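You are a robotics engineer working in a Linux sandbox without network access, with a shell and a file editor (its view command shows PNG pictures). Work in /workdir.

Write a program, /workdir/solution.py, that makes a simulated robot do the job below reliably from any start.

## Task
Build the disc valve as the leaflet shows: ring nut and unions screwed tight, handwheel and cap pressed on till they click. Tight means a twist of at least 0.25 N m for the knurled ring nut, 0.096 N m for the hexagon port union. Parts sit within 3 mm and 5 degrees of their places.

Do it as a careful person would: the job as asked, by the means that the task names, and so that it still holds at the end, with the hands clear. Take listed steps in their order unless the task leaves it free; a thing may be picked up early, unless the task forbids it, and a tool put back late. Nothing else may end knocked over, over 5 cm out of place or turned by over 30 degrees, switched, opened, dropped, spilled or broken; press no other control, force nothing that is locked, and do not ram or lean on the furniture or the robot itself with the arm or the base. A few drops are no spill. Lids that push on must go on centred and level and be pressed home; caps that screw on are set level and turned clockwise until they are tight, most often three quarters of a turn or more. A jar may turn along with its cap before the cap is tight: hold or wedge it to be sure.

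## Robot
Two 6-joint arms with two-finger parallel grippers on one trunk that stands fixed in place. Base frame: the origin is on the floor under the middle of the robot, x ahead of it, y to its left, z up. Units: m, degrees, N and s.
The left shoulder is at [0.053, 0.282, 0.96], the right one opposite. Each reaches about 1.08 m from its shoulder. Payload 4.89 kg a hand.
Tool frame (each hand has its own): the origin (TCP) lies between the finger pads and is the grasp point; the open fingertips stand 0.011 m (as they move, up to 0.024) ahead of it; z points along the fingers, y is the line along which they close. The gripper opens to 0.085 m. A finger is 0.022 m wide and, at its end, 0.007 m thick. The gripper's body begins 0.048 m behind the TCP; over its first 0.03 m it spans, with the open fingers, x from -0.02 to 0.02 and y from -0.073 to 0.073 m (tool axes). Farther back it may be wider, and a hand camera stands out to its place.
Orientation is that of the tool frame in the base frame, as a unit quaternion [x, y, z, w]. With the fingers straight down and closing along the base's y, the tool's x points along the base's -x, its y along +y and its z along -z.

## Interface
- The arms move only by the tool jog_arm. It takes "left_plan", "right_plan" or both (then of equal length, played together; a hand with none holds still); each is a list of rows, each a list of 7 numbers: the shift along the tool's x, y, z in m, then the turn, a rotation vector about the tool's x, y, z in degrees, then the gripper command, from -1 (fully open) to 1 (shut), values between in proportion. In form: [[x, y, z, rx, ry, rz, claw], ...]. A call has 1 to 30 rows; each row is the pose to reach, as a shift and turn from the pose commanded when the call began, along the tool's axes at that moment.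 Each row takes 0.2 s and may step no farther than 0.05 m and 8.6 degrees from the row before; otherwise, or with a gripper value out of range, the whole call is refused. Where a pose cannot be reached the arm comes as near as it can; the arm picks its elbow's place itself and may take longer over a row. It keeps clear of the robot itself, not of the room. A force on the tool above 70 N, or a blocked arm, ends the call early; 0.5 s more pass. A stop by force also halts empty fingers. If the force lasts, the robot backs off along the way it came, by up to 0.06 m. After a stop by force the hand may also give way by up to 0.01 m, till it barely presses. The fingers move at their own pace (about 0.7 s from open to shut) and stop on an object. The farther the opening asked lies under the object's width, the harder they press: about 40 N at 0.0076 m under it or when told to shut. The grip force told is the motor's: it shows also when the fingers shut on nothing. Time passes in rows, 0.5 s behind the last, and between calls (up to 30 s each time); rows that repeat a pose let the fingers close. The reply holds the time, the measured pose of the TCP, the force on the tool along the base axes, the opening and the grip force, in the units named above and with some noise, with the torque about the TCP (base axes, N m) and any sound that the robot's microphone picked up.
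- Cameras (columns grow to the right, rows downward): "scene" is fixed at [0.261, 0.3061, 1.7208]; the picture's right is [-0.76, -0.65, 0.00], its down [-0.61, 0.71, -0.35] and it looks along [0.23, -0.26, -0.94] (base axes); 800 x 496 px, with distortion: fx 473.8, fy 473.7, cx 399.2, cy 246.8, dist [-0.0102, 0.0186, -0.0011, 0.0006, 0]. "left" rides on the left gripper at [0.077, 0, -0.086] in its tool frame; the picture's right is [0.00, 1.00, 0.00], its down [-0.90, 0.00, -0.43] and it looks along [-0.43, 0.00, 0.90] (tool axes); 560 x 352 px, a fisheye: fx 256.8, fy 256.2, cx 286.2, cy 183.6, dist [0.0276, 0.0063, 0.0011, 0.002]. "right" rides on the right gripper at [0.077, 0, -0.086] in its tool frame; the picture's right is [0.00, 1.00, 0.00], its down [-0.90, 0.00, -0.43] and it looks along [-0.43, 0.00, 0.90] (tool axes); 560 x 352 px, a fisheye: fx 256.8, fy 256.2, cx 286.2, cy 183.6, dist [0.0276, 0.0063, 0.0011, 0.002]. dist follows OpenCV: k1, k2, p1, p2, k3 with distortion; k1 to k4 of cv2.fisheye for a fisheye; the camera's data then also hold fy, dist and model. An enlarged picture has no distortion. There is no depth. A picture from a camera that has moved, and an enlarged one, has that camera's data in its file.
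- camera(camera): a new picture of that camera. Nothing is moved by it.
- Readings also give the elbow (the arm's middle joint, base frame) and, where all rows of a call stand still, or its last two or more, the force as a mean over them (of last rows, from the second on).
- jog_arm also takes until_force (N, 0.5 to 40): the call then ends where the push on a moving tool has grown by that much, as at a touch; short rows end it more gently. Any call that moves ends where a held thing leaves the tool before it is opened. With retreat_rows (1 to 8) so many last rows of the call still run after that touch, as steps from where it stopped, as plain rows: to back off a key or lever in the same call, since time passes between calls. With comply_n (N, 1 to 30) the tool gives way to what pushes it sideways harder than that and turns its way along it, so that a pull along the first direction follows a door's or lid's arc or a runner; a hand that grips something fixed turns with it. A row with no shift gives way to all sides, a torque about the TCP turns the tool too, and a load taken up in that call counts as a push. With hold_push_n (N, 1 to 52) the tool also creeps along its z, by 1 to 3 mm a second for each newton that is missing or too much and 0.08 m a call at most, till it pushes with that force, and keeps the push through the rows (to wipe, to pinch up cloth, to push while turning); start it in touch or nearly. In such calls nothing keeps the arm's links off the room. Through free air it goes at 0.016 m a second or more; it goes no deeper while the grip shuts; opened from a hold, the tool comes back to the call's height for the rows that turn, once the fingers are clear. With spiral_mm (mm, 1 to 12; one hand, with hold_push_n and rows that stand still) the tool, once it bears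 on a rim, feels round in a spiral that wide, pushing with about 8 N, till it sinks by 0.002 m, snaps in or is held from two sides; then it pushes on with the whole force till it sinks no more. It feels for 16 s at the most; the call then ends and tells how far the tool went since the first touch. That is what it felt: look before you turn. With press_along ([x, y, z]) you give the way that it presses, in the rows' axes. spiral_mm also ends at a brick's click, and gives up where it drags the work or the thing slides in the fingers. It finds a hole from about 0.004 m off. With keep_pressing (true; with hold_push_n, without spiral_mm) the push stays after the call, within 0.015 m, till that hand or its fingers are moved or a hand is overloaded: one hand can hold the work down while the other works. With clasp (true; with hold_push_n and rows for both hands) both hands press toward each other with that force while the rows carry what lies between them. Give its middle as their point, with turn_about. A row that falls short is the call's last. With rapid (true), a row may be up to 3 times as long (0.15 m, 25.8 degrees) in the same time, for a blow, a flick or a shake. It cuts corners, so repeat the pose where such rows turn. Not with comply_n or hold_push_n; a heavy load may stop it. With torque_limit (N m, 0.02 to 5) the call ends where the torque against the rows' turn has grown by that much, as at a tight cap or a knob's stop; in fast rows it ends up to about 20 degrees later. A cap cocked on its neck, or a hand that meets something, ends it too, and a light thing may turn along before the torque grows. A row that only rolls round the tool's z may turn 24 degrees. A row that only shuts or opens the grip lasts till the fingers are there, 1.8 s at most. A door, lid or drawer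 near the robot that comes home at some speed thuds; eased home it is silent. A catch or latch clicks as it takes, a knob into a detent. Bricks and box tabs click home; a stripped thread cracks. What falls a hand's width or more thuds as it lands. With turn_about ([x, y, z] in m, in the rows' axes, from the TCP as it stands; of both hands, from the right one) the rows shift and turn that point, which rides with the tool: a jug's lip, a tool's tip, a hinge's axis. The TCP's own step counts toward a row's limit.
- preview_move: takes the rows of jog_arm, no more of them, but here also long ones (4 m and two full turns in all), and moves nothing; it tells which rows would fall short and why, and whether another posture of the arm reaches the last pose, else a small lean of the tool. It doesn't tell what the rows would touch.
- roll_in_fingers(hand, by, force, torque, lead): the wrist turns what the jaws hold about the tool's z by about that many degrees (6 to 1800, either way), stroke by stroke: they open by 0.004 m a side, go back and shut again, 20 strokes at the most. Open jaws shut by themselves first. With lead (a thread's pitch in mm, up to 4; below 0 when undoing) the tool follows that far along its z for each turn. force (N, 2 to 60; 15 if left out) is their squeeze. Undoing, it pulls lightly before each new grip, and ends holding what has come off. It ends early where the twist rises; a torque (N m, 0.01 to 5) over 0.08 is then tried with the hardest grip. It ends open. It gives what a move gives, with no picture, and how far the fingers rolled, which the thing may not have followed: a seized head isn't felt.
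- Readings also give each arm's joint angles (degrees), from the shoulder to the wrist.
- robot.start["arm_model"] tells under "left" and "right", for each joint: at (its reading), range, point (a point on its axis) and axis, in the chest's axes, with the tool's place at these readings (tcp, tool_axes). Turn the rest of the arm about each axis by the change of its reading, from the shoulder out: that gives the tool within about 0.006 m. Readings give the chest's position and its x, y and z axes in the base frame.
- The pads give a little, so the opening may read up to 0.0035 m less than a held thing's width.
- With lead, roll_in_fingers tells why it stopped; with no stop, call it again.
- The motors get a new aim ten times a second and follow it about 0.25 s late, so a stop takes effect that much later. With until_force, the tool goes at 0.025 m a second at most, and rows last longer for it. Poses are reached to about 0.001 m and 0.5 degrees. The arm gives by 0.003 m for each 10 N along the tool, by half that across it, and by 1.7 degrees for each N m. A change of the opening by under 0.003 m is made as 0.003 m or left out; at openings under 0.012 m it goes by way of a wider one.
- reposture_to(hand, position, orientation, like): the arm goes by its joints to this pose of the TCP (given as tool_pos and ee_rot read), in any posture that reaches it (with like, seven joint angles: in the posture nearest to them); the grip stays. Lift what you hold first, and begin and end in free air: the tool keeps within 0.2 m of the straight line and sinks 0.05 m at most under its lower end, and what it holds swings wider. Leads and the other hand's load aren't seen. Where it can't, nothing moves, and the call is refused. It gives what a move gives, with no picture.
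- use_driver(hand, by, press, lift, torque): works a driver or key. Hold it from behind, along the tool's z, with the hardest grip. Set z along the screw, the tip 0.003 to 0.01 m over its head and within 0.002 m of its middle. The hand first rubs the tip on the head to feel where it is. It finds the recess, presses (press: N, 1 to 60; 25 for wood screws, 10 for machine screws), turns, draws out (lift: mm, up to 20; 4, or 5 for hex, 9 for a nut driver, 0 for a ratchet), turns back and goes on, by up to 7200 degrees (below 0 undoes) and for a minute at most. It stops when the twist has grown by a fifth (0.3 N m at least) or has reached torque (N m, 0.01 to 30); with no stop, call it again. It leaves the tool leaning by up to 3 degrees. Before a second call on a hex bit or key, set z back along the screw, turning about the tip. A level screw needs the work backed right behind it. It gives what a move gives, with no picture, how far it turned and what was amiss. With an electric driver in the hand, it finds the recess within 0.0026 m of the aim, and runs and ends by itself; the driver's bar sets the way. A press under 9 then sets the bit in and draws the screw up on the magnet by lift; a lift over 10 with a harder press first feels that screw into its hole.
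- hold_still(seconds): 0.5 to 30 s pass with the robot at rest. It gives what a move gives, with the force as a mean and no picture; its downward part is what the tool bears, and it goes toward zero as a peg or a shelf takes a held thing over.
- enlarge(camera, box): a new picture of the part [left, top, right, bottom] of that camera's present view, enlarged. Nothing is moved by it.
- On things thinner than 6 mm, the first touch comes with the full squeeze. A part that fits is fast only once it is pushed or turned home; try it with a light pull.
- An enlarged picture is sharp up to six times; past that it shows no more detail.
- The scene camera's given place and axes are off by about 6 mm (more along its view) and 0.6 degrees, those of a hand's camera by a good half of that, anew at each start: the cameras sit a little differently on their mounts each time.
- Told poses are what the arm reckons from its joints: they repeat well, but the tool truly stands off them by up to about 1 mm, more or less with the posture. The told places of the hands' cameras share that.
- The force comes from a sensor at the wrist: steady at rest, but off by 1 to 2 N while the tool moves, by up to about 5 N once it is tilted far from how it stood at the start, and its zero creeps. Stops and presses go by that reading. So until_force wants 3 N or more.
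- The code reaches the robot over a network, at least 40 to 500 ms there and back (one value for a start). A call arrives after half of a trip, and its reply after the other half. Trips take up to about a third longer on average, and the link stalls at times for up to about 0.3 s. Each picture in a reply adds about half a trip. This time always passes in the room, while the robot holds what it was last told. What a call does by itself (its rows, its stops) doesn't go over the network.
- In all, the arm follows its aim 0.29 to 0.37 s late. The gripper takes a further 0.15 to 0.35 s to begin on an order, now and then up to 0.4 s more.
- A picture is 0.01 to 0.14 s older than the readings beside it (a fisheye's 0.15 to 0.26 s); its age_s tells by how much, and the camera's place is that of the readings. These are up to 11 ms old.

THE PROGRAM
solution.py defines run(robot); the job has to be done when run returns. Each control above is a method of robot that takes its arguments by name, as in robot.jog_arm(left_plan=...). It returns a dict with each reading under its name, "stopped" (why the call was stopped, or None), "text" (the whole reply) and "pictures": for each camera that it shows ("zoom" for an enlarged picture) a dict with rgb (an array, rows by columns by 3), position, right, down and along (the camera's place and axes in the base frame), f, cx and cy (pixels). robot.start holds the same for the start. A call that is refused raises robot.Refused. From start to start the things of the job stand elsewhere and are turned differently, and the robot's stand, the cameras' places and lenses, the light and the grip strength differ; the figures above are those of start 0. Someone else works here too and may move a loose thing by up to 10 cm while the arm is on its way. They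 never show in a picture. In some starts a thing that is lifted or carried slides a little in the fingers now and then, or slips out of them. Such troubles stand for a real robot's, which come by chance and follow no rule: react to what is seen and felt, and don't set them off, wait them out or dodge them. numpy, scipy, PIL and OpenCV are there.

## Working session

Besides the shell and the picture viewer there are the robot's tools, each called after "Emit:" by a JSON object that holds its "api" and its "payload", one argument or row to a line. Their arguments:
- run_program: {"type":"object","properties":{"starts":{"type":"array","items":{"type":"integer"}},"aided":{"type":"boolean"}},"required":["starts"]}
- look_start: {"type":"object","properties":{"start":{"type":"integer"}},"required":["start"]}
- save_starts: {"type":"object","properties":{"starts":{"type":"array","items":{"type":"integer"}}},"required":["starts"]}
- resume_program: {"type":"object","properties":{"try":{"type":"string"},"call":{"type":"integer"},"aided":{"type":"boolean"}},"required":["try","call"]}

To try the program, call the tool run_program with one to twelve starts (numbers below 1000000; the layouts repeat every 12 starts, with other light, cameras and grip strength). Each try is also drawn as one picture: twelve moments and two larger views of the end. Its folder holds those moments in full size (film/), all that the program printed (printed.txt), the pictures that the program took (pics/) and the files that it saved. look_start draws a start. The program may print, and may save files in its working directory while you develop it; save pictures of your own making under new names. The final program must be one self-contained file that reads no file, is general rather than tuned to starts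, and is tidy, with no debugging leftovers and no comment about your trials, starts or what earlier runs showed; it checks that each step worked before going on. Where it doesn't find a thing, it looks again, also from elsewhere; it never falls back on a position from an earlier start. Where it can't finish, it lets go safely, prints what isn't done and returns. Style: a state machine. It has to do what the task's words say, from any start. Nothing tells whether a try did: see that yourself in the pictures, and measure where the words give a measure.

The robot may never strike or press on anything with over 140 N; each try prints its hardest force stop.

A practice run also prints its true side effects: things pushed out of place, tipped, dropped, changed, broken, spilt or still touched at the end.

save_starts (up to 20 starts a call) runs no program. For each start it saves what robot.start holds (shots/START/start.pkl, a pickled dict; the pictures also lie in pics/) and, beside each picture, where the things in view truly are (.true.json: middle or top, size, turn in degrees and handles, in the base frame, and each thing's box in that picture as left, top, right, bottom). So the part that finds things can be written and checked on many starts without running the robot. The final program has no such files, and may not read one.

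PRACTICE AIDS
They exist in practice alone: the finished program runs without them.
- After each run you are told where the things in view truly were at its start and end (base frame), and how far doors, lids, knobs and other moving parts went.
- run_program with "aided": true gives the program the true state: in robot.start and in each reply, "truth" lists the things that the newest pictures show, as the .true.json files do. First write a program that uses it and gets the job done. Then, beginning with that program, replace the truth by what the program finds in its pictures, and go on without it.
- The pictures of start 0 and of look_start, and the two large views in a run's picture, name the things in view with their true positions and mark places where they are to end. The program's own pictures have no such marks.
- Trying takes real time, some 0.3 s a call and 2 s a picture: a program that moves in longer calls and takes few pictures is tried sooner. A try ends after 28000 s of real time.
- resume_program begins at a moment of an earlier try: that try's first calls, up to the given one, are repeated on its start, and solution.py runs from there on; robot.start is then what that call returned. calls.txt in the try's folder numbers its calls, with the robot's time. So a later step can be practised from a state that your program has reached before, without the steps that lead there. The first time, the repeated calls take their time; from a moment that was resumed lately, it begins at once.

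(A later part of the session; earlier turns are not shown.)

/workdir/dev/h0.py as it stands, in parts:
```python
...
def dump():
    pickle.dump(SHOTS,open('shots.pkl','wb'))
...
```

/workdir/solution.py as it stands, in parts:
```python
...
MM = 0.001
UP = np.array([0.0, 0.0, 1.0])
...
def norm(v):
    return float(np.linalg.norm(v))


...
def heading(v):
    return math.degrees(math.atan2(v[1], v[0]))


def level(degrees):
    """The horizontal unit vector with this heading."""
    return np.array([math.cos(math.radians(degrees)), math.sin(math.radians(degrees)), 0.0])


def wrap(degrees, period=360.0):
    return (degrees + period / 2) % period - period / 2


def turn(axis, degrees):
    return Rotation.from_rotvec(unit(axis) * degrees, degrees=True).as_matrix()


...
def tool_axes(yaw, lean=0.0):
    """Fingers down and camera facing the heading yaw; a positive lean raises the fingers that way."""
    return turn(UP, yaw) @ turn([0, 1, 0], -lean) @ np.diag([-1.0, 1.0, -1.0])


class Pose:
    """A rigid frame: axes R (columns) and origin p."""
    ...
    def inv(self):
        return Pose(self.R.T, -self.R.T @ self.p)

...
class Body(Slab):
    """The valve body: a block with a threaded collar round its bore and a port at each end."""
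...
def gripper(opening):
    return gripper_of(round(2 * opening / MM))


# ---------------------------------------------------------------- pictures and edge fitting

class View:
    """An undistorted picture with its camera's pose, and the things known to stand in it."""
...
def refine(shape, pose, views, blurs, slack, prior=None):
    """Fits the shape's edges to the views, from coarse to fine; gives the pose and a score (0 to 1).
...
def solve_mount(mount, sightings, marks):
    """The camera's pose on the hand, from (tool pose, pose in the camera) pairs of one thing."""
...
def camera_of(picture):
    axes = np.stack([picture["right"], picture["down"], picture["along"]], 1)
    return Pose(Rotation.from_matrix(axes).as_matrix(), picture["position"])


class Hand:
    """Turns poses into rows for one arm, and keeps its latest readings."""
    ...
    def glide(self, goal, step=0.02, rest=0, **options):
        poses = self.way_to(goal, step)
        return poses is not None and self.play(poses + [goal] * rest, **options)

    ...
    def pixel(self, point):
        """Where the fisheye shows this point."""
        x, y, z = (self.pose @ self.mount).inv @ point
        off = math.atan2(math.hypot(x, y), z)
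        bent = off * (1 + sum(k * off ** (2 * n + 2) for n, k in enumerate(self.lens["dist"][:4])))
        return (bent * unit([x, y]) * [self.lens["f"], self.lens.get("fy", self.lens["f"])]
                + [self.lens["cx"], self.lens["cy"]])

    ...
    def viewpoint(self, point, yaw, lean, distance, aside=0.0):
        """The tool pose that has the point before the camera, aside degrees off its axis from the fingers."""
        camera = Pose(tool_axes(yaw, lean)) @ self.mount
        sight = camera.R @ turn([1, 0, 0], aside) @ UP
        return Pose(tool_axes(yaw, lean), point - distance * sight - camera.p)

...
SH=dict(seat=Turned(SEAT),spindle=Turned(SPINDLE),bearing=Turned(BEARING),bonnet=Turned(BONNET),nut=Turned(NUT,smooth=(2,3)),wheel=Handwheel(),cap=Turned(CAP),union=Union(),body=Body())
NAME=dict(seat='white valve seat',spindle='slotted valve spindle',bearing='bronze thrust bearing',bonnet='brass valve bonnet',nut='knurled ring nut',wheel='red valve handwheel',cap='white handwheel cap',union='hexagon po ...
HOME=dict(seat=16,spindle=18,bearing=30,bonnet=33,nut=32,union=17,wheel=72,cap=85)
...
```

View /tmp/m.png

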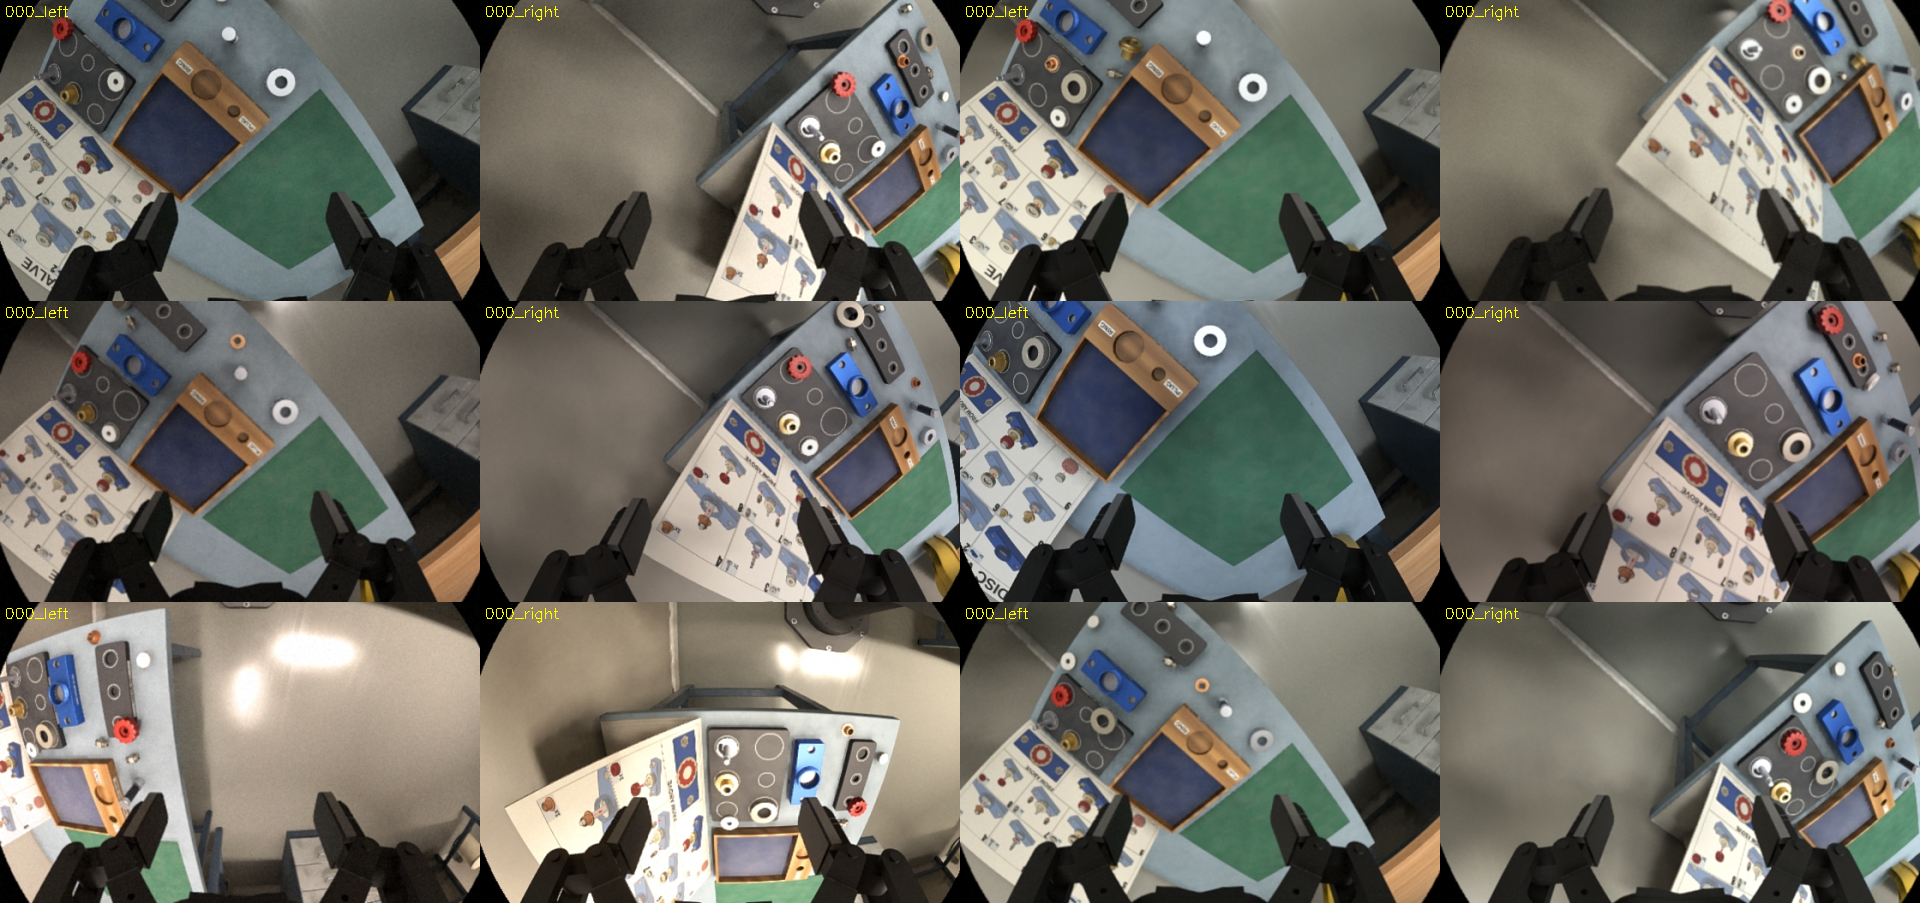

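```bash
cd /workdir; cat > dev/x3.py <<'E'
import pickle,time
def pack(p): return {k:(np.asarray(v,np.uint8) if k=='rgb' else v) for k,v in p.items()}
def run(robot):
    D={'start':{k:v for k,v in robot.start.items() if k!='pictures'},'pics':{k:pack(p) for k,p in robot.start['pictures'].items()}}
    T={}
    def learn(r):
        for t in r.get('truth',[]):
            key=t['name']
            same=[u for u in T.setdefault(key,[]) if norm(np.subtract(u['centre'],t['centre']))<.012]
            if not same: T[key].append(t)
    learn(robot.start); t0=time.time()
    b=T['blue valve body'][0]; c=np.array(b['centre']); side='left' if c[1]>-.15 else 'right'
    h=Hand(robot,side); o=Hand(robot,'right' if side=='left' else 'left'); D['side']=side
    for k in (o,h): k.glide(Pose(k.pose.R,[*k.pose.p[:2],1.13]),.04)
    sg=1 if side=='right' else -1
    o.glide(Pose(tool_axes(sg*30),[.3,sg*.45,1.15]),.045)
    def zoom(point,radius):
        frame=np.array(h.lens["rgb"].shape[1::-1])
        half=h.lens["f"]*math.atan(radius/norm(point-h.pose@h.mount.p)); half=int(np.clip(half,frame[0]/14,frame[1]/2))
        m=np.clip(np.round(h.pixel(point)),half,frame-half).astype(int)
        r=robot.enlarge(camera=side,box=[*(m-half).tolist(),*(m+half).tolist()]); learn(r)
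        return dict(pack(r['pictures']['zoom']),tool=(h.pose.R,h.pose.p),opening=h.opening)
    def wide():
        r=robot.camera(camera=side); learn(r)
        return dict(pack(r['pictures'][side]),tool=(h.pose.R,h.pose.p),opening=h.opening)
    def above(p,yaw,height,lean=-10):
        R=tool_axes(yaw,lean); return Pose(R,np.array([p[0],p[1],.74+height])-R@h.mount.p)
    home=heading(c-h.linkage.points[0]); yaw=home+wrap(b['yaw']-home,90); D['yaw']=yaw
    h.glide(above(c,yaw,.5),.045,2); D['over']=[wide(),zoom(np.array([c[0],c[1],.74]),.4)]
    sights=[];D['cal']=[]; P=Pose(turn(UP,b['yaw']),[c[0],c[1],.74]); body=Body()
    for dy,lean in [(0,0),(0,22),(0,-25),(105,0),(-105,0)]:
        h.glide(h.viewpoint(c,yaw+dy,lean,.2),.045,2); s=zoom(c,.078); D['cal'].append(s)
        tool=Pose(camera_of(s).R@h.told_mount.R.T,h.pose.p); v=View(s['rgb'],s['f'],(s['cx'],s['cy']),tool@h.mount,[(gripper(h.opening),tool)])
        Q,sc=refine(body,P,[v],[4,3,2,1.2,.7,.4,.25],[20,20,20,3,3,3]); sights.append((tool,v.camera.inv@Q))
    h.mount,B,e=solve_mount(h.mount,sights,np.array([[-60,0,24],[60,0,24],[0,25,24],[0,-25,24]])*MM)
    print('calib',h.mount.p*1000,B.p*1000,e); D['mount']=(h.mount.R,h.mount.p); D['told']=(h.told_mount.R,h.told_mount.p); D['body']=(B.R,B.p)
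    h.glide(Pose(h.pose.R,[*h.pose.p[:2],1.05]),.045)
    K=np.mean([t['centre'] for n in ('blue valve body','black kit board','wooden gauge case') for t in T[n]],0); K[2]=.74; D['K']=K; D['survey']=[]
    for s,dy in ((1,0),(-1,90)):
        h.glide(above(K+s*.07*level(yaw+45),yaw+dy,.48),.045,2)
        D['survey'].append([wide()]+[zoom(K+.125*(a*level(yaw)+bb*level(yaw+90)),.15) for a in (-1,1) for bb in (-1,1)])
    D['close']=[]; lf=T['disc valve leaflet'][0]; face=heading(np.subtract(lf['centre'],c)); face=lf['yaw']+90+180*round((face-lf['yaw']-90)/180)
    for n,ts in list(T.items()):
        for t in list(ts):
            if any(w in n for w in ('board','case','leaflet','body','gauge')) or max(t['size'])>.1: continue
            p=np.array(t['centre']); g=h.viewpoint(p,face,0,.24)
            if h.pose.p[2]>1: h.glide(Pose(g.R,[*g.p[:2],1.05]),.045)
            h.glide(g,.045,2); D['close'].append((n,t,zoom(p,.05)))
    D['T']=T; pickle.dump(D,open('data.pkl','wb')); print({k:len(v) for k,v in T.items()}); print('real',time.time()-t0)
E
cat src/[a-f]_*.py dev/x3.py > solution.py
```

```text
(no output)
```

Emit:
{"api": "run_program", "payload": {
  "starts": [0,1,2,3,4,5,6,7,8,9,10,11],
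  "aided": true
}}

```text
start 0: the program ran to its end; ended at 67 s after 48 calls; force stops 0; side effects: none; picture: runs/021_start0/film.png
truly, at the start (base frame, m): blue valve body middle [0.514, 0.05, 0.759], turned -134.0 degrees; white valve seat middle [0.604, 0.021, 0.761], turned 126.0 degrees; slotted valve spindle middle [0.566, -0.141, 0.781], turned -24.0 degrees; bronze thrust bearing middle [0.423, 0.047, 0.763], turned -79.0 degrees; brass valve bonnet middle [0.614, -0.093, 0.771], turned 148.0 degrees; knurled ring nut middle [0.363, 0.124, 0.747], turned 145.0 degrees; hexagon port union middle [0.431, 0.141, 0.749], turned 135.0 degrees; hexagon port union middle [0.314, 0.056, 0.748], turned 37.0 degrees; red valve handwheel middle [0.484, -0.091, 0.765], turned 135.0 degrees; white handwheel cap middle [0.474, 0.213, 0.748], turned 29.0 degrees; steel plug gauge middle [0.547, 0.229, 0.78], turned 169.0 degrees; steel ring gauge middle [0.619, 0.308, 0.751], turned -121.0 degrees; wooden gauge case middle [0.704, 0.136, 0.753], turned -135.0 degrees; disc valve leaflet middle [0.778, -0.127, 0.873], turned -135.0 degrees; black kit board middle [0.587, -0.066, 0.748], turned -135.0 degrees; black kit board middle [0.434, 0.088, 0.748], turned -135.0 degrees
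truly, at the end (base frame, m): blue valve body middle [0.514, 0.05, 0.759], turned -134.0 degrees; white valve seat middle [0.604, 0.021, 0.761], turned 126.0 degrees; slotted valve spindle middle [0.566, -0.141, 0.781], turned -24.0 degrees; bronze thrust bearing middle [0.423, 0.047, 0.763], turned -79.0 degrees; brass valve bonnet middle [0.614, -0.093, 0.771], turned 148.0 degrees; knurled ring nut middle [0.363, 0.124, 0.747], turned 145.0 degrees; hexagon port union middle [0.431, 0.141, 0.749], turned 135.0 degrees; hexagon port union middle [0.314, 0.056, 0.748], turned 37.0 degrees; red valve handwheel middle [0.484, -0.091, 0.765], turned 135.0 degrees; white handwheel cap middle [0.474, 0.213, 0.748], turned 29.0 degrees; steel plug gauge middle [0.547, 0.229, 0.78], turned 169.0 degrees; black kit board middle [0.434, 0.088, 0.748], turned -135.0 degrees; steel ring gauge middle [0.619, 0.308, 0.751], turned -121.0 degrees; wooden gauge case middle [0.704, 0.136, 0.753], turned -135.0 degrees; black kit board middle [0.587, -0.066, 0.748], turned -135.0 degrees
calib [ 75.19751849  -3.66488067 -82.48834379] [514.26881602  49.83746504 740.01139269] 0.1630244167582052
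{'blue valve body': 1, 'white valve seat': 1, 'slotted valve spindle': 1, 'bronze thrust bearing': 1, 'brass valve bonnet': 1, 'knurled ring nut': 1, 'hexagon port union': 2, 'red valve handwheel': 1, 'white handwheel cap': 1, 'steel plug gauge': 1, 'steel ring gauge': 1, 'wooden gauge case': 1, 'disc valve leaflet': 1, 'black kit board': 2}
real 148.61902594566345

start 1: the program ran to its end; ended at 82 s after 48 calls; force stops 0; side effects: none; picture: runs/021_start1/film.png
truly, at the start (base frame, m): blue valve body middle [0.492, 0.002, 0.759], turned -134.0 degrees; white valve seat middle [0.662, -0.045, 0.761], turned -25.0 degrees; slotted valve spindle middle [0.566, -0.141, 0.781], turned -24.0 degrees; bronze thrust bearing middle [0.56, -0.044, 0.763], turned -129.0 degrees; brass valve bonnet middle [0.554, 0.11, 0.757], turned -101.0 degrees; knurled ring nut middle [0.609, 0.005, 0.763], turned 64.0 degrees; hexagon port union middle [0.367, 0.005, 0.748], turned -103.0 degrees; hexagon port union middle [0.593, 0.077, 0.748], turned 162.0 degrees; red valve handwheel middle [0.489, -0.092, 0.765], turned -138.0 degrees; white handwheel cap middle [0.348, 0.111, 0.748], turned 160.0 degrees; steel plug gauge middle [0.547, 0.229, 0.78], turned 169.0 degrees; steel ring gauge middle [0.619, 0.309, 0.751], turned -121.0 degrees; wooden gauge case middle [0.704, 0.136, 0.753], turned -135.0 degrees; disc valve leaflet middle [0.778, -0.127, 0.873], turned -135.0 degrees; black kit board middle [0.441, 0.09, 0.748], turned -138.0 degrees; black kit board middle [0.587, -0.066, 0.748], turned -135.0 degrees
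truly, at the end (base frame, m): blue valve body middle [0.492, 0.002, 0.759], turned -134.0 degrees; white valve seat middle [0.662, -0.045, 0.761], turned -25.0 degrees; slotted valve spindle middle [0.566, -0.141, 0.781], turned -24.0 degrees; bronze thrust bearing middle [0.56, -0.044, 0.763], turned -129.0 degrees; brass valve bonnet middle [0.554, 0.11, 0.757], turned -101.0 degrees; knurled ring nut middle [0.609, 0.005, 0.763], turned 64.0 degrees; hexagon port union middle [0.367, 0.005, 0.748], turned -103.0 degrees; hexagon port union middle [0.593, 0.077, 0.748], turned 162.0 degrees; red valve handwheel middle [0.489, -0.092, 0.765], turned -138.0 degrees; white handwheel cap middle [0.348, 0.111, 0.748], turned 160.0 degrees; black kit board middle [0.441, 0.09, 0.748], turned -138.0 degrees; steel plug gauge middle [0.547, 0.229, 0.78], turned 169.0 degrees; black kit board middle [0.587, -0.066, 0.748], turned -135.0 degrees; steel ring gauge middle [0.619, 0.309, 0.751], turned -121.0 degrees; wooden gauge case middle [0.704, 0.136, 0.753], turned -135.0 degrees
calib [ 73.52196284   0.59080236 -80.60654091] [491.87037305   2.0209162  739.48529164] 0.10763483718570392
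{'blue valve body': 1, 'white valve seat': 1, 'slotted valve spindle': 1, 'bronze thrust bearing': 1, 'brass valve bonnet': 1, 'knurled ring nut': 1, 'hexagon port union': 2, 'red valve handwheel': 1, 'white handwheel cap': 1, 'steel plug gauge': 1, 'steel ring gauge': 1, 'wooden gauge case': 1, 'disc valve leaflet': 1, 'black kit board': 2}
real 146.33508729934692

start 2: the program ran to its end; ended at 72 s after 48 calls; force stops 0; side effects: none; picture: runs/021_start2/film.png
truly, at the start (base frame, m): blue valve body middle [0.47, -0.007, 0.759], turned -136.0 degrees; white valve seat middle [0.626, -0.081, 0.761], turned -25.0 degrees; slotted valve spindle middle [0.53, -0.177, 0.781], turned -24.0 degrees; bronze thrust bearing middle [0.307, 0.057, 0.747], turned -110.0 degrees; brass valve bonnet middle [0.578, -0.129, 0.771], turned 148.0 degrees; knurled ring nut middle [0.564, -0.011, 0.763], turned 42.0 degrees; hexagon port union middle [0.356, 0.123, 0.748], turned 27.0 degrees; hexagon port union middle [0.474, 0.079, 0.748], turned -35.0 degrees; red valve handwheel middle [0.432, 0.155, 0.758], turned -54.0 degrees; white handwheel cap middle [0.369, -0.049, 0.748], turned 61.0 degrees; steel plug gauge middle [0.512, 0.194, 0.78], turned 169.0 degrees; steel ring gauge middle [0.584, 0.273, 0.751], turned -121.0 degrees; wooden gauge case middle [0.669, 0.1, 0.753], turned -135.0 degrees; black kit board middle [0.391, 0.059, 0.748], turned -135.0 degrees; black kit board middle [0.552, -0.102, 0.748], turned -135.0 degrees; disc valve leaflet middle [0.742, -0.162, 0.873], turned -135.0 degrees
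truly, at the end (base frame, m): blue valve body middle [0.47, -0.007, 0.759], turned -136.0 degrees; white valve seat middle [0.626, -0.081, 0.761], turned -25.0 degrees; slotted valve spindle middle [0.53, -0.177, 0.781], turned -24.0 degrees; bronze thrust bearing middle [0.307, 0.057, 0.747], turned -110.0 degrees; brass valve bonnet middle [0.578, -0.129, 0.771], turned 148.0 degrees; knurled ring nut middle [0.564, -0.011, 0.763], turned 42.0 degrees; hexagon port union middle [0.356, 0.123, 0.748], turned 27.0 degrees; hexagon port union middle [0.474, 0.079, 0.748], turned -35.0 degrees; red valve handwheel middle [0.432, 0.155, 0.758], turned -54.0 degrees; white handwheel cap middle [0.369, -0.049, 0.748], turned 61.0 degrees; black kit board middle [0.391, 0.059, 0.748], turned -135.0 degrees; black kit board middle [0.552, -0.102, 0.748], turned -135.0 degrees; steel plug gauge middle [0.512, 0.194, 0.78], turned 169.0 degrees; wooden gauge case middle [0.669, 0.1, 0.753], turned -135.0 degrees; steel ring gauge middle [0.584, 0.273, 0.751], turned -121.0 degrees; disc valve leaflet middle [0.742, -0.162, 0.873], turned -135.0 degrees
calib [ 77.72871344  -3.01728194 -88.59126013] [469.20125319  -6.69031504 739.41465424] 0.10042700088030201
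{'blue valve body': 1, 'white valve seat': 1, 'slotted valve spindle': 1, 'bronze thrust bearing': 1, 'brass valve bonnet': 1, 'knurled ring nut': 1, 'hexagon port union': 2, 'red valve handwheel': 1, 'white handwheel cap': 1, 'steel plug gauge': 1, 'steel ring gauge': 1, 'wooden gauge case': 1, 'black kit board': 2, 'disc valve leaflet': 1}
real 152.3464958667755

start 3: the program ran to its end; ended at 73 s after 48 calls; force stops 0; side effects: none; picture: runs/021_start3/film.png
truly, at the start (base frame, m): blue valve body middle [0.467, -0.001, 0.759], turned 39.0 degrees; white valve seat middle [0.557, 0.064, 0.745], turned -112.0 degrees; slotted valve spindle middle [0.566, -0.141, 0.781], turned -24.0 degrees; bronze thrust bearing middle [0.523, 0.125, 0.747], turned -38.0 degrees; brass valve bonnet middle [0.614, -0.093, 0.771], turned 148.0 degrees; knurled ring nut middle [0.609, 0.005, 0.763], turned 64.0 degrees; hexagon port union middle [0.446, 0.207, 0.748], turned -161.0 degrees; hexagon port union middle [0.366, 0.096, 0.748], turned -42.0 degrees; red valve handwheel middle [0.513, -0.09, 0.765], turned 61.0 degrees; white handwheel cap middle [0.369, 0.017, 0.748], turned 75.0 degrees; steel plug gauge middle [0.547, 0.229, 0.78], turned 169.0 degrees; black kit board middle [0.426, 0.094, 0.748], turned -135.0 degrees; disc valve leaflet middle [0.778, -0.127, 0.873], turned -135.0 degrees; steel ring gauge middle [0.619, 0.309, 0.751], turned -121.0 degrees; wooden gauge case middle [0.704, 0.136, 0.753], turned -135.0 degrees; black kit board middle [0.587, -0.066, 0.748], turned -135.0 degrees
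truly, at the end (base frame, m): blue valve body middle [0.467, -0.001, 0.759], turned 39.0 degrees; white valve seat middle [0.557, 0.064, 0.745], turned -112.0 degrees; slotted valve spindle middle [0.566, -0.141, 0.781], turned -24.0 degrees; bronze thrust bearing middle [0.523, 0.125, 0.747], turned -38.0 degrees; brass valve bonnet middle [0.614, -0.093, 0.771], turned 148.0 degrees; knurled ring nut middle [0.609, 0.005, 0.763], turned 64.0 degrees; hexagon port union middle [0.446, 0.207, 0.748], turned -161.0 degrees; hexagon port union middle [0.366, 0.096, 0.748], turned -42.0 degrees; red valve handwheel middle [0.513, -0.09, 0.765], turned 61.0 degrees; white handwheel cap middle [0.369, 0.017, 0.748], turned 75.0 degrees; black kit board middle [0.426, 0.094, 0.748], turned -135.0 degrees; black kit board middle [0.587, -0.066, 0.748], turned -135.0 degrees; steel plug gauge middle [0.547, 0.229, 0.78], turned 169.0 degrees; wooden gauge case middle [0.704, 0.136, 0.753], turned -135.0 degrees; steel ring gauge middle [0.619, 0.309, 0.751], turned -121.0 degrees
calib [ 76.66947721   2.72811999 -83.17405698] [467.24539972  -0.98579383 740.20899657] 0.10620870218731675
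{'blue valve body': 1, 'white valve seat': 1, 'slotted valve spindle': 1, 'bronze thrust bearing': 1, 'brass valve bonnet': 1, 'knurled ring nut': 1, 'hexagon port union': 2, 'red valve handwheel': 1, 'white handwheel cap': 1, 'steel plug gauge': 1, 'black kit board': 2, 'disc valve leaflet': 1, 'steel ring gauge': 1, 'wooden gauge case': 1}
real 149.63418698310852

start 4: the program ran to its end; ended at 70 s after 48 calls; force stops 0; side effects: none; picture: runs/021_start4/film.png
truly, at the start (base frame, m): blue valve body middle [0.558, 0.142, 0.759], turned -136.0 degrees; white valve seat middle [0.688, 0.058, 0.761], turned -25.0 degrees; slotted valve spindle middle [0.593, -0.039, 0.781], turned -24.0 degrees; bronze thrust bearing middle [0.528, 0.329, 0.747], turned 166.0 degrees; brass valve bonnet middle [0.64, 0.009, 0.771], turned 148.0 degrees; knurled ring nut middle [0.419, 0.12, 0.756], turned -53.0 degrees; hexagon port union middle [0.475, 0.132, 0.748], turned 115.0 degrees; hexagon port union middle [0.389, 0.193, 0.748], turned 16.0 degrees; red valve handwheel middle [0.533, 0.018, 0.765], turned 13.0 degrees; white handwheel cap middle [0.333, 0.176, 0.748], turned 179.0 degrees; steel plug gauge middle [0.583, 0.335, 0.78], turned 169.0 degrees; steel ring gauge middle [0.655, 0.414, 0.751], turned -121.0 degrees; wooden gauge case middle [0.74, 0.242, 0.753], turned -135.0 degrees; disc valve leaflet middle [0.813, -0.021, 0.873], turned -135.0 degrees; black kit board middle [0.613, 0.036, 0.748], turned -134.0 degrees; black kit board middle [0.465, 0.2, 0.748], turned -138.0 degrees
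truly, at the end (base frame, m): blue valve body middle [0.558, 0.142, 0.759], turned -136.0 degrees; white valve seat middle [0.688, 0.058, 0.761], turned -25.0 degrees; slotted valve spindle middle [0.593, -0.039, 0.781], turned -24.0 degrees; bronze thrust bearing middle [0.528, 0.329, 0.747], turned 166.0 degrees; brass valve bonnet middle [0.64, 0.009, 0.771], turned 148.0 degrees; knurled ring nut middle [0.419, 0.12, 0.756], turned -53.0 degrees; hexagon port union middle [0.475, 0.132, 0.748], turned 115.0 degrees; hexagon port union middle [0.389, 0.193, 0.748], turned 16.0 degrees; red valve handwheel middle [0.533, 0.018, 0.765], turned 13.0 degrees; white handwheel cap middle [0.333, 0.176, 0.748], turned 179.0 degrees; black kit board middle [0.465, 0.2, 0.748], turned -138.0 degrees; steel plug gauge middle [0.583, 0.335, 0.78], turned 169.0 degrees; black kit board middle [0.613, 0.036, 0.748], turned -134.0 degrees; steel ring gauge middle [0.655, 0.414, 0.751], turned -121.0 degrees; wooden gauge case middle [0.74, 0.242, 0.753], turned -135.0 degrees
calib [ 78.88259115   2.32524373 -92.20004584] [558.04997424 141.89995309 740.06374186] 0.19400492356644347
{'blue valve body': 1, 'white valve seat': 1, 'slotted valve spindle': 1, 'bronze thrust bearing': 1, 'brass valve bonnet': 1, 'knurled ring nut': 1, 'hexagon port union': 2, 'red valve handwheel': 1, 'white handwheel cap': 1, 'steel plug gauge': 1, 'steel ring gauge': 1, 'wooden gauge case': 1, 'disc valve leaflet': 1, 'black kit board': 2}
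real 139.53137063980103

start 5: the program ran to its end; ended at 73 s after 48 calls; force stops 0; side effects: none; picture: runs/021_start5/film.png
truly, at the start (base frame, m): blue valve body middle [0.401, 0.069, 0.759], turned -136.0 degrees; white valve seat middle [0.591, 0.025, 0.761], turned -25.0 degrees; slotted valve spindle middle [0.495, -0.071, 0.781], turned -24.0 degrees; bronze thrust bearing middle [0.517, 0.144, 0.747], turned -53.0 degrees; brass valve bonnet middle [0.543, -0.023, 0.771], turned 148.0 degrees; knurled ring nut middle [0.538, 0.076, 0.763], turned 64.0 degrees; hexagon port union middle [0.308, 0.185, 0.748], turned 148.0 degrees; hexagon port union middle [0.438, 0.268, 0.748], turned -158.0 degrees; red valve handwheel middle [0.463, 0.019, 0.765], turned 85.0 degrees; white handwheel cap middle [0.473, 0.176, 0.748], turned -98.0 degrees; steel plug gauge middle [0.477, 0.3, 0.78], turned 169.0 degrees; wooden gauge case middle [0.634, 0.206, 0.753], turned -135.0 degrees; disc valve leaflet middle [0.707, -0.056, 0.873], turned -135.0 degrees; steel ring gauge middle [0.549, 0.379, 0.751], turned -121.0 degrees; black kit board middle [0.516, 0.004, 0.748], turned -135.0 degrees; black kit board middle [0.356, 0.165, 0.748], turned -135.0 degrees
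truly, at the end (base frame, m): blue valve body middle [0.401, 0.069, 0.759], turned -136.0 degrees; white valve seat middle [0.591, 0.025, 0.761], turned -25.0 degrees; slotted valve spindle middle [0.495, -0.071, 0.781], turned -24.0 degrees; bronze thrust bearing middle [0.517, 0.144, 0.747], turned -53.0 degrees; brass valve bonnet middle [0.543, -0.023, 0.771], turned 148.0 degrees; knurled ring nut middle [0.538, 0.076, 0.763], turned 64.0 degrees; hexagon port union middle [0.308, 0.185, 0.748], turned 148.0 degrees; hexagon port union middle [0.438, 0.268, 0.748], turned -158.0 degrees; red valve handwheel middle [0.463, 0.019, 0.765], turned 85.0 degrees; white handwheel cap middle [0.473, 0.176, 0.748], turned -98.0 degrees; steel plug gauge middle [0.477, 0.3, 0.78], turned 169.0 degrees; black kit board middle [0.356, 0.165, 0.748], turned -135.0 degrees; wooden gauge case middle [0.634, 0.206, 0.753], turned -135.0 degrees; black kit board middle [0.516, 0.004, 0.748], turned -135.0 degrees; steel ring gauge middle [0.549, 0.379, 0.751], turned -121.0 degrees; disc valve leaflet middle [0.707, -0.056, 0.873], turned -135.0 degrees
calib [ 77.79129263  -2.39877843 -84.47348824] [401.39648274  68.91727182 740.13525859] 0.1449259566156647
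{'blue valve body': 1, 'white valve seat': 1, 'slotted valve spindle': 1, 'bronze thrust bearing': 1, 'brass valve bonnet': 1, 'knurled ring nut': 1, 'hexagon port union': 2, 'red valve handwheel': 1, 'white handwheel cap': 1, 'steel plug gauge': 1, 'wooden gauge case': 1, 'disc valve leaflet': 1, 'steel ring gauge': 1, 'black kit board': 2}
real 154.0812954902649

start 6: the program ran to its end; ended at 62 s after 48 calls; force stops 0; side effects: none; picture: runs/021_start6/film.png
truly, at the start (base frame, m): blue valve body middle [0.464, 0.09, 0.759], turned 47.0 degrees; white valve seat middle [0.632, 0.002, 0.761], turned -25.0 degrees; slotted valve spindle middle [0.536, -0.094, 0.781], turned -24.0 degrees; bronze thrust bearing middle [0.373, 0.212, 0.747], turned 87.0 degrees; brass valve bonnet middle [0.584, -0.046, 0.771], turned 148.0 degrees; knurled ring nut middle [0.578, 0.052, 0.763], turned 65.0 degrees; hexagon port union middle [0.473, 0.238, 0.748], turned 24.0 degrees; hexagon port union middle [0.464, 0.186, 0.75], turned 40.0 degrees; red valve handwheel middle [0.285, 0.105, 0.749], turned -108.0 degrees; white handwheel cap middle [0.335, 0.167, 0.748], turned 47.0 degrees; steel plug gauge middle [0.512, 0.264, 0.78], turned 169.0 degrees; steel ring gauge middle [0.584, 0.344, 0.751], turned -121.0 degrees; wooden gauge case middle [0.669, 0.171, 0.753], turned -135.0 degrees; disc valve leaflet middle [0.742, -0.092, 0.873], turned -135.0 degrees; black kit board middle [0.557, -0.019, 0.748], turned -135.0 degrees; black kit board middle [0.391, 0.129, 0.748], turned -135.0 degrees
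truly, at the end (base frame, m): blue valve body middle [0.464, 0.09, 0.759], turned 47.0 degrees; white valve seat middle [0.632, 0.002, 0.761], turned -25.0 degrees; slotted valve spindle middle [0.536, -0.094, 0.781], turned -24.0 degrees; bronze thrust bearing middle [0.373, 0.212, 0.747], turned 87.0 degrees; brass valve bonnet middle [0.584, -0.046, 0.771], turned 148.0 degrees; knurled ring nut middle [0.578, 0.052, 0.763], turned 65.0 degrees; hexagon port union middle [0.473, 0.238, 0.748], turned 24.0 degrees; hexagon port union middle [0.464, 0.186, 0.75], turned 40.0 degrees; red valve handwheel middle [0.285, 0.105, 0.749], turned -108.0 degrees; white handwheel cap middle [0.335, 0.167, 0.748], turned 47.0 degrees; black kit board middle [0.391, 0.129, 0.748], turned -135.0 degrees; steel plug gauge middle [0.512, 0.264, 0.78], turned 169.0 degrees; steel ring gauge middle [0.584, 0.344, 0.751], turned -121.0 degrees; black kit board middle [0.557, -0.019, 0.748], turned -135.0 degrees; wooden gauge case middle [0.669, 0.171, 0.753], turned -135.0 degrees
calib [ 72.89980938   0.60047477 -88.49339329] [464.6586549   89.11361673 740.48822792] 0.10260427352831182
{'blue valve body': 1, 'white valve seat': 1, 'slotted valve spindle': 1, 'bronze thrust bearing': 1, 'brass valve bonnet': 1, 'knurled ring nut': 1, 'hexagon port union': 2, 'red valve handwheel': 1, 'white handwheel cap': 1, 'steel plug gauge': 1, 'steel ring gauge': 1, 'wooden gauge case': 1, 'disc valve leaflet': 1, 'black kit board': 2}
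real 149.33051586151123

start 7: the program ran to its end; ended at 59 s after 48 calls; force stops 0; side effects: none; picture: runs/021_start7/film.png
truly, at the start (base frame, m): blue valve body middle [0.485, 0.019, 0.759], turned -139.0 degrees; white valve seat middle [0.444, 0.122, 0.755], turned 139.0 degrees; slotted valve spindle middle [0.515, -0.172, 0.781], turned -29.0 degrees; bronze thrust bearing middle [0.412, 0.079, 0.763], turned -83.0 degrees; brass valve bonnet middle [0.567, -0.128, 0.771], turned 143.0 degrees; knurled ring nut middle [0.57, -0.03, 0.763], turned 60.0 degrees; hexagon port union middle [0.406, 0.191, 0.748], turned 32.0 degrees; hexagon port union middle [0.356, 0.141, 0.748], turned 24.0 degrees; red valve handwheel middle [0.359, 0.005, 0.765], turned 178.0 degrees; white handwheel cap middle [0.275, 0.045, 0.748], turned 79.0 degrees; black kit board middle [0.542, -0.099, 0.748], turned -140.0 degrees; steel ring gauge middle [0.584, 0.273, 0.751], turned -121.0 degrees; disc valve leaflet middle [0.742, -0.162, 0.873], turned -135.0 degrees; wooden gauge case middle [0.669, 0.1, 0.753], turned -135.0 degrees; steel plug gauge middle [0.512, 0.194, 0.78], turned 169.0 degrees; black kit board middle [0.383, 0.055, 0.748], turned -136.0 degrees
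truly, at the end (base frame, m): blue valve body middle [0.485, 0.019, 0.759], turned -139.0 degrees; white valve seat middle [0.444, 0.122, 0.755], turned 139.0 degrees; slotted valve spindle middle [0.515, -0.172, 0.781], turned -29.0 degrees; bronze thrust bearing middle [0.412, 0.079, 0.763], turned -83.0 degrees; brass valve bonnet middle [0.567, -0.128, 0.771], turned 143.0 degrees; knurled ring nut middle [0.57, -0.03, 0.763], turned 60.0 degrees; hexagon port union middle [0.406, 0.191, 0.748], turned 32.0 degrees; hexagon port union middle [0.356, 0.141, 0.748], turned 24.0 degrees; red valve handwheel middle [0.359, 0.005, 0.765], turned 178.0 degrees; white handwheel cap middle [0.275, 0.045, 0.748], turned 79.0 degrees; black kit board middle [0.383, 0.055, 0.748], turned -136.0 degrees; steel plug gauge middle [0.512, 0.194, 0.78], turned 169.0 degrees; black kit board middle [0.542, -0.099, 0.748], turned -140.0 degrees; steel ring gauge middle [0.584, 0.273, 0.751], turned -121.0 degrees; wooden gauge case middle [0.669, 0.1, 0.753], turned -135.0 degrees
calib [ 75.79580317  -1.90752074 -85.29359729] [485.29442885  19.24753002 739.5332687 ] 0.1314531633997558
{'blue valve body': 1, 'white valve seat': 1, 'slotted valve spindle': 1, 'bronze thrust bearing': 1, 'brass valve bonnet': 1, 'knurled ring nut': 1, 'hexagon port union': 2, 'red valve handwheel': 1, 'white handwheel cap': 1, 'black kit board': 2, 'steel ring gauge': 1, 'disc valve leaflet': 1, 'wooden gauge case': 1, 'steel plug gauge': 1}
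real 125.7368848323822

start 8: the program ran to its end; ended at 80 s after 48 calls; force stops 0; side effects: none; picture: runs/021_start8/film.png
truly, at the start (base frame, m): blue valve body middle [0.505, -0.351, 0.759], turned -179.0 degrees; white valve seat middle [0.614, -0.495, 0.761], turned 5.0 degrees; slotted valve spindle middle [0.45, -0.5, 0.781], turned -69.0 degrees; bronze thrust bearing middle [0.418, -0.274, 0.747], turned 166.0 degrees; brass valve bonnet middle [0.518, -0.5, 0.771], turned 103.0 degrees; knurled ring nut middle [0.584, -0.427, 0.763], turned 19.0 degrees; hexagon port union middle [0.612, -0.288, 0.748], turned 169.0 degrees; hexagon port union middle [0.645, -0.226, 0.748], turned 12.0 degrees; red valve handwheel middle [0.584, -0.216, 0.765], turned 57.0 degrees; white handwheel cap middle [0.473, -0.175, 0.748], turned 108.0 degrees; black kit board middle [0.518, -0.462, 0.748], turned 180.0 degrees; disc valve leaflet middle [0.61, -0.64, 0.873], turned 180.0 degrees; steel plug gauge middle [0.699, -0.225, 0.78], turned 124.0 degrees; black kit board middle [0.518, -0.235, 0.748], turned 180.0 degrees; steel ring gauge middle [0.806, -0.22, 0.751], turned -166.0 degrees
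truly, at the end (base frame, m): blue valve body middle [0.505, -0.351, 0.759], turned -179.0 degrees; white valve seat middle [0.614, -0.495, 0.761], turned 5.0 degrees; slotted valve spindle middle [0.45, -0.5, 0.781], turned -69.0 degrees; bronze thrust bearing middle [0.418, -0.274, 0.747], turned 166.0 degrees; brass valve bonnet middle [0.518, -0.5, 0.771], turned 103.0 degrees; knurled ring nut middle [0.584, -0.427, 0.763], turned 19.0 degrees; hexagon port union middle [0.612, -0.288, 0.748], turned 169.0 degrees; hexagon port union middle [0.645, -0.226, 0.748], turned 12.0 degrees; red valve handwheel middle [0.584, -0.216, 0.765], turned 57.0 degrees; white handwheel cap middle [0.473, -0.175, 0.748], turned 108.0 degrees; black kit board middle [0.518, -0.235, 0.748], turned 180.0 degrees; steel plug gauge middle [0.699, -0.225, 0.78], turned 124.0 degrees; black kit board middle [0.518, -0.462, 0.748], turned 180.0 degrees; steel ring gauge middle [0.806, -0.22, 0.751], turned -166.0 degrees; wooden gauge case middle [0.744, -0.402, 0.753], turned 180.0 degrees
calib [ 76.70411087   1.12535032 -83.10010631] [ 504.22042116 -350.86205002  739.83920029] 0.08423138401852096
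{'blue valve body': 1, 'white valve seat': 1, 'slotted valve spindle': 1, 'bronze thrust bearing': 1, 'brass valve bonnet': 1, 'knurled ring nut': 1, 'hexagon port union': 2, 'red valve handwheel': 1, 'white handwheel cap': 1, 'black kit board': 2, 'disc valve leaflet': 1, 'steel plug gauge': 1, 'steel ring gauge': 1, 'wooden gauge case': 1}
real 159.58885717391968

start 9: the program ran to its end; ended at 57 s after 48 calls; force stops 0; side effects: none; picture: runs/021_start9/film.png
truly, at the start (base frame, m): blue valve body middle [0.532, 0.059, 0.759], turned -135.0 degrees; white valve seat middle [0.629, 0.058, 0.761], turned 174.0 degrees; slotted valve spindle middle [0.588, -0.1, 0.781], turned -28.0 degrees; bronze thrust bearing middle [0.478, 0.079, 0.747], turned 135.0 degrees; brass valve bonnet middle [0.58, 0.002, 0.771], turned 30.0 degrees; knurled ring nut middle [0.422, 0.185, 0.756], turned 177.0 degrees; hexagon port union middle [0.524, 0.144, 0.748], turned 57.0 degrees; hexagon port union middle [0.44, -0.007, 0.748], turned 119.0 degrees; red valve handwheel middle [0.539, -0.046, 0.765], turned 58.0 degrees; white handwheel cap middle [0.513, 0.262, 0.748], turned -73.0 degrees; steel plug gauge middle [0.583, 0.264, 0.78], turned 169.0 degrees; steel ring gauge middle [0.655, 0.344, 0.751], turned -121.0 degrees; wooden gauge case middle [0.74, 0.171, 0.753], turned -135.0 degrees; black kit board middle [0.453, 0.145, 0.748], turned -142.0 degrees; disc valve leaflet middle [0.815, -0.095, 0.873], turned -134.0 degrees; black kit board middle [0.614, -0.027, 0.748], turned -139.0 degrees
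truly, at the end (base frame, m): blue valve body middle [0.532, 0.059, 0.759], turned -135.0 degrees; white valve seat middle [0.629, 0.058, 0.761], turned 174.0 degrees; slotted valve spindle middle [0.588, -0.1, 0.781], turned -28.0 degrees; bronze thrust bearing middle [0.478, 0.079, 0.747], turned 135.0 degrees; brass valve bonnet middle [0.58, 0.002, 0.771], turned 30.0 degrees; knurled ring nut middle [0.422, 0.185, 0.756], turned 177.0 degrees; hexagon port union middle [0.524, 0.144, 0.748], turned 57.0 degrees; hexagon port union middle [0.44, -0.007, 0.748], turned 119.0 degrees; red valve handwheel middle [0.539, -0.046, 0.765], turned 58.0 degrees; white handwheel cap middle [0.513, 0.262, 0.748], turned -73.0 degrees; steel plug gauge middle [0.583, 0.264, 0.78], turned 169.0 degrees; black kit board middle [0.453, 0.145, 0.748], turned -142.0 degrees; steel ring gauge middle [0.655, 0.344, 0.751], turned -121.0 degrees; wooden gauge case middle [0.74, 0.171, 0.753], turned -135.0 degrees; black kit board middle [0.614, -0.027, 0.748], turned -139.0 degrees
calib [ 72.82580792  -1.62088539 -83.62813097] [532.39301951  57.70453856 740.58285568] 0.10881452028070163
{'blue valve body': 1, 'white valve seat': 1, 'slotted valve spindle': 1, 'bronze thrust bearing': 1, 'brass valve bonnet': 1, 'knurled ring nut': 1, 'hexagon port union': 2, 'red valve handwheel': 1, 'white handwheel cap': 1, 'steel plug gauge': 1, 'steel ring gauge': 1, 'wooden gauge case': 1, 'black kit board': 2, 'disc valve leaflet': 1}
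real 141.4049642086029

start 10: the program ran to its end; ended at 77 s after 48 calls; force stops 0; side effects: none; picture: runs/021_start10/film.png
truly, at the start (base frame, m): blue valve body middle [0.532, 0.059, 0.759], turned -135.0 degrees; white valve seat middle [0.482, -0.041, 0.745], turned 45.0 degrees; slotted valve spindle middle [0.601, -0.106, 0.781], turned -24.0 degrees; bronze thrust bearing middle [0.55, 0.226, 0.747], turned -48.0 degrees; brass valve bonnet middle [0.649, -0.058, 0.771], turned 148.0 degrees; knurled ring nut middle [0.607, 0.033, 0.763], turned -146.0 degrees; hexagon port union middle [0.505, 0.168, 0.748], turned 145.0 degrees; hexagon port union middle [0.395, 0.171, 0.748], turned -59.0 degrees; red valve handwheel middle [0.549, -0.055, 0.765], turned 61.0 degrees; white handwheel cap middle [0.414, 0.025, 0.748], turned 121.0 degrees; steel plug gauge middle [0.583, 0.264, 0.78], turned 169.0 degrees; steel ring gauge middle [0.655, 0.344, 0.751], turned -121.0 degrees; wooden gauge case middle [0.74, 0.171, 0.753], turned -135.0 degrees; black kit board middle [0.622, -0.031, 0.748], turned -135.0 degrees; black kit board middle [0.439, 0.158, 0.748], turned -134.0 degrees; disc valve leaflet middle [0.812, -0.096, 0.873], turned -135.0 degrees
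truly, at the end (base frame, m): blue valve body middle [0.532, 0.059, 0.759], turned -135.0 degrees; white valve seat middle [0.482, -0.041, 0.745], turned 45.0 degrees; slotted valve spindle middle [0.601, -0.106, 0.781], turned -24.0 degrees; bronze thrust bearing middle [0.55, 0.226, 0.747], turned -48.0 degrees; brass valve bonnet middle [0.649, -0.058, 0.771], turned 148.0 degrees; knurled ring nut middle [0.607, 0.033, 0.763], turned -146.0 degrees; hexagon port union middle [0.505, 0.168, 0.748], turned 145.0 degrees; hexagon port union middle [0.395, 0.171, 0.748], turned -59.0 degrees; red valve handwheel middle [0.549, -0.055, 0.765], turned 61.0 degrees; white handwheel cap middle [0.414, 0.025, 0.748], turned 121.0 degrees; black kit board middle [0.439, 0.158, 0.748], turned -134.0 degrees; black kit board middle [0.622, -0.031, 0.748], turned -135.0 degrees; steel plug gauge middle [0.583, 0.264, 0.78], turned 169.0 degrees; wooden gauge case middle [0.74, 0.171, 0.753], turned -135.0 degrees; steel ring gauge middle [0.655, 0.344, 0.751], turned -121.0 degrees; disc valve leaflet middle [0.812, -0.096, 0.873], turned -135.0 degrees
calib [ 80.09095055   1.50731409 -91.35744312] [532.35763504  58.9572861  740.1233569 ] 0.08166943327765401
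{'blue valve body': 1, 'white valve seat': 1, 'slotted valve spindle': 1, 'bronze thrust bearing': 1, 'brass valve bonnet': 1, 'knurled ring nut': 1, 'hexagon port union': 2, 'red valve handwheel': 1, 'white handwheel cap': 1, 'steel plug gauge': 1, 'steel ring gauge': 1, 'wooden gauge case': 1, 'black kit board': 2, 'disc valve leaflet': 1}
real 139.39726209640503

start 11: the program ran to its end; ended at 62 s after 48 calls; force stops 0; side effects: none; picture: runs/021_start11/film.png
truly, at the start (base frame, m): blue valve body middle [0.477, 0.027, 0.759], turned 54.0 degrees; white valve seat middle [0.626, -0.081, 0.761], turned -25.0 degrees; slotted valve spindle middle [0.53, -0.177, 0.781], turned -24.0 degrees; bronze thrust bearing middle [0.33, 0.072, 0.747], turned -105.0 degrees; brass valve bonnet middle [0.578, -0.129, 0.771], turned 148.0 degrees; knurled ring nut middle [0.576, -0.018, 0.763], turned -8.0 degrees; hexagon port union middle [0.37, 0.102, 0.748], turned 155.0 degrees; hexagon port union middle [0.402, 0.159, 0.748], turned -55.0 degrees; red valve handwheel middle [0.36, -0.013, 0.765], turned -142.0 degrees; white handwheel cap middle [0.457, 0.182, 0.748], turned -72.0 degrees; steel plug gauge middle [0.512, 0.194, 0.78], turned 169.0 degrees; steel ring gauge middle [0.584, 0.273, 0.751], turned -121.0 degrees; wooden gauge case middle [0.669, 0.1, 0.753], turned -135.0 degrees; disc valve leaflet middle [0.742, -0.162, 0.873], turned -135.0 degrees; black kit board middle [0.552, -0.102, 0.748], turned -135.0 degrees; black kit board middle [0.391, 0.059, 0.748], turned -135.0 degrees
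truly, at the end (base frame, m): blue valve body middle [0.477, 0.027, 0.759], turned 54.0 degrees; white valve seat middle [0.626, -0.081, 0.761], turned -25.0 degrees; slotted valve spindle middle [0.53, -0.177, 0.781], turned -24.0 degrees; bronze thrust bearing middle [0.33, 0.072, 0.747], turned -105.0 degrees; brass valve bonnet middle [0.578, -0.129, 0.771], turned 148.0 degrees; knurled ring nut middle [0.576, -0.018, 0.763], turned -8.0 degrees; hexagon port union middle [0.37, 0.102, 0.748], turned 155.0 degrees; hexagon port union middle [0.402, 0.159, 0.748], turned -55.0 degrees; red valve handwheel middle [0.36, -0.013, 0.765], turned -142.0 degrees; white handwheel cap middle [0.457, 0.182, 0.748], turned -72.0 degrees; steel plug gauge middle [0.512, 0.194, 0.78], turned 169.0 degrees; black kit board middle [0.391, 0.059, 0.748], turned -135.0 degrees; steel ring gauge middle [0.584, 0.273, 0.751], turned -121.0 degrees; wooden gauge case middle [0.669, 0.1, 0.753], turned -135.0 degrees; black kit board middle [0.552, -0.102, 0.748], turned -135.0 degrees
calib [ 72.89008897   3.59415058 -83.54617361] [476.22189908  26.85044445 739.94015093] 0.13316632761120456
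{'blue valve body': 1, 'white valve seat': 1, 'slotted valve spindle': 1, 'bronze thrust bearing': 1, 'brass valve bonnet': 1, 'knurled ring nut': 1, 'hexagon port union': 2, 'red valve handwheel': 1, 'white handwheel cap': 1, 'steel plug gauge': 1, 'steel ring gauge': 1, 'wooden gauge case': 1, 'disc valve leaflet': 1, 'black kit board': 2}
real 143.10644841194153
```

```bash
cd /workdir; ls runs; ls -la --time-style=full-iso runs/*/data.pkl
```

```text
002_start0
004_start0
005_start0
006_start1
007_start0
008_start0
009_start0
010_start0
011_start0
012_start0
013_start0
014_start0
015_start0
016_start0
017_start0
018_start0
019_start0
020_start0
021_start0
021_start1
021_start10
021_start11
021_start2
021_start3
021_start4
021_start5
021_start6
021_start7
021_start8
021_start9
-rw-r--r-- 1 agent agent 25806704 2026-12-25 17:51:31.670840094 +0000 runs/021_start0/data.pkl
-rw-r--r-- 1 agent agent 25806718 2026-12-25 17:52:14.714841667 +0000 runs/021_start1/data.pkl
-rw-r--r-- 1 agent agent 25806707 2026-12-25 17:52:13.182841611 +0000 runs/021_start10/data.pkl
-rw-r--r-- 1 agent agent 25806714 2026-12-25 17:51:25.858839882 +0000 runs/021_start11/data.pkl
-rw-r--r-- 1 agent agent 25806720 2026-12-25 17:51:37.590840310 +0000 runs/021_start2/data.pkl
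-rw-r--r-- 1 agent agent 25806718 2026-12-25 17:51:35.254840225 +0000 runs/021_start3/data.pkl
-rw-r--r-- 1 agent agent 25806717 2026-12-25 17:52:09.742841485 +0000 runs/021_start4/data.pkl
-rw-r--r-- 1 agent agent 25806712 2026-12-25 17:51:00.086838940 +0000 runs/021_start5/data.pkl
-rw-r--r-- 1 agent agent 25806714 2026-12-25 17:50:55.470838771 +0000 runs/021_start6/data.pkl
-rw-r--r-- 1 agent agent 25806712 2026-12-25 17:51:59.346841105 +0000 runs/021_start7/data.pkl
-rw-r--r-- 1 agent agent 25806770 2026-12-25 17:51:05.593355418 +0000 runs/021_start8/data.pkl
-rw-r--r-- 1 agent agent 25806715 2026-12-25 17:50:47.786838490 +0000 runs/021_start9/data.pkl
```

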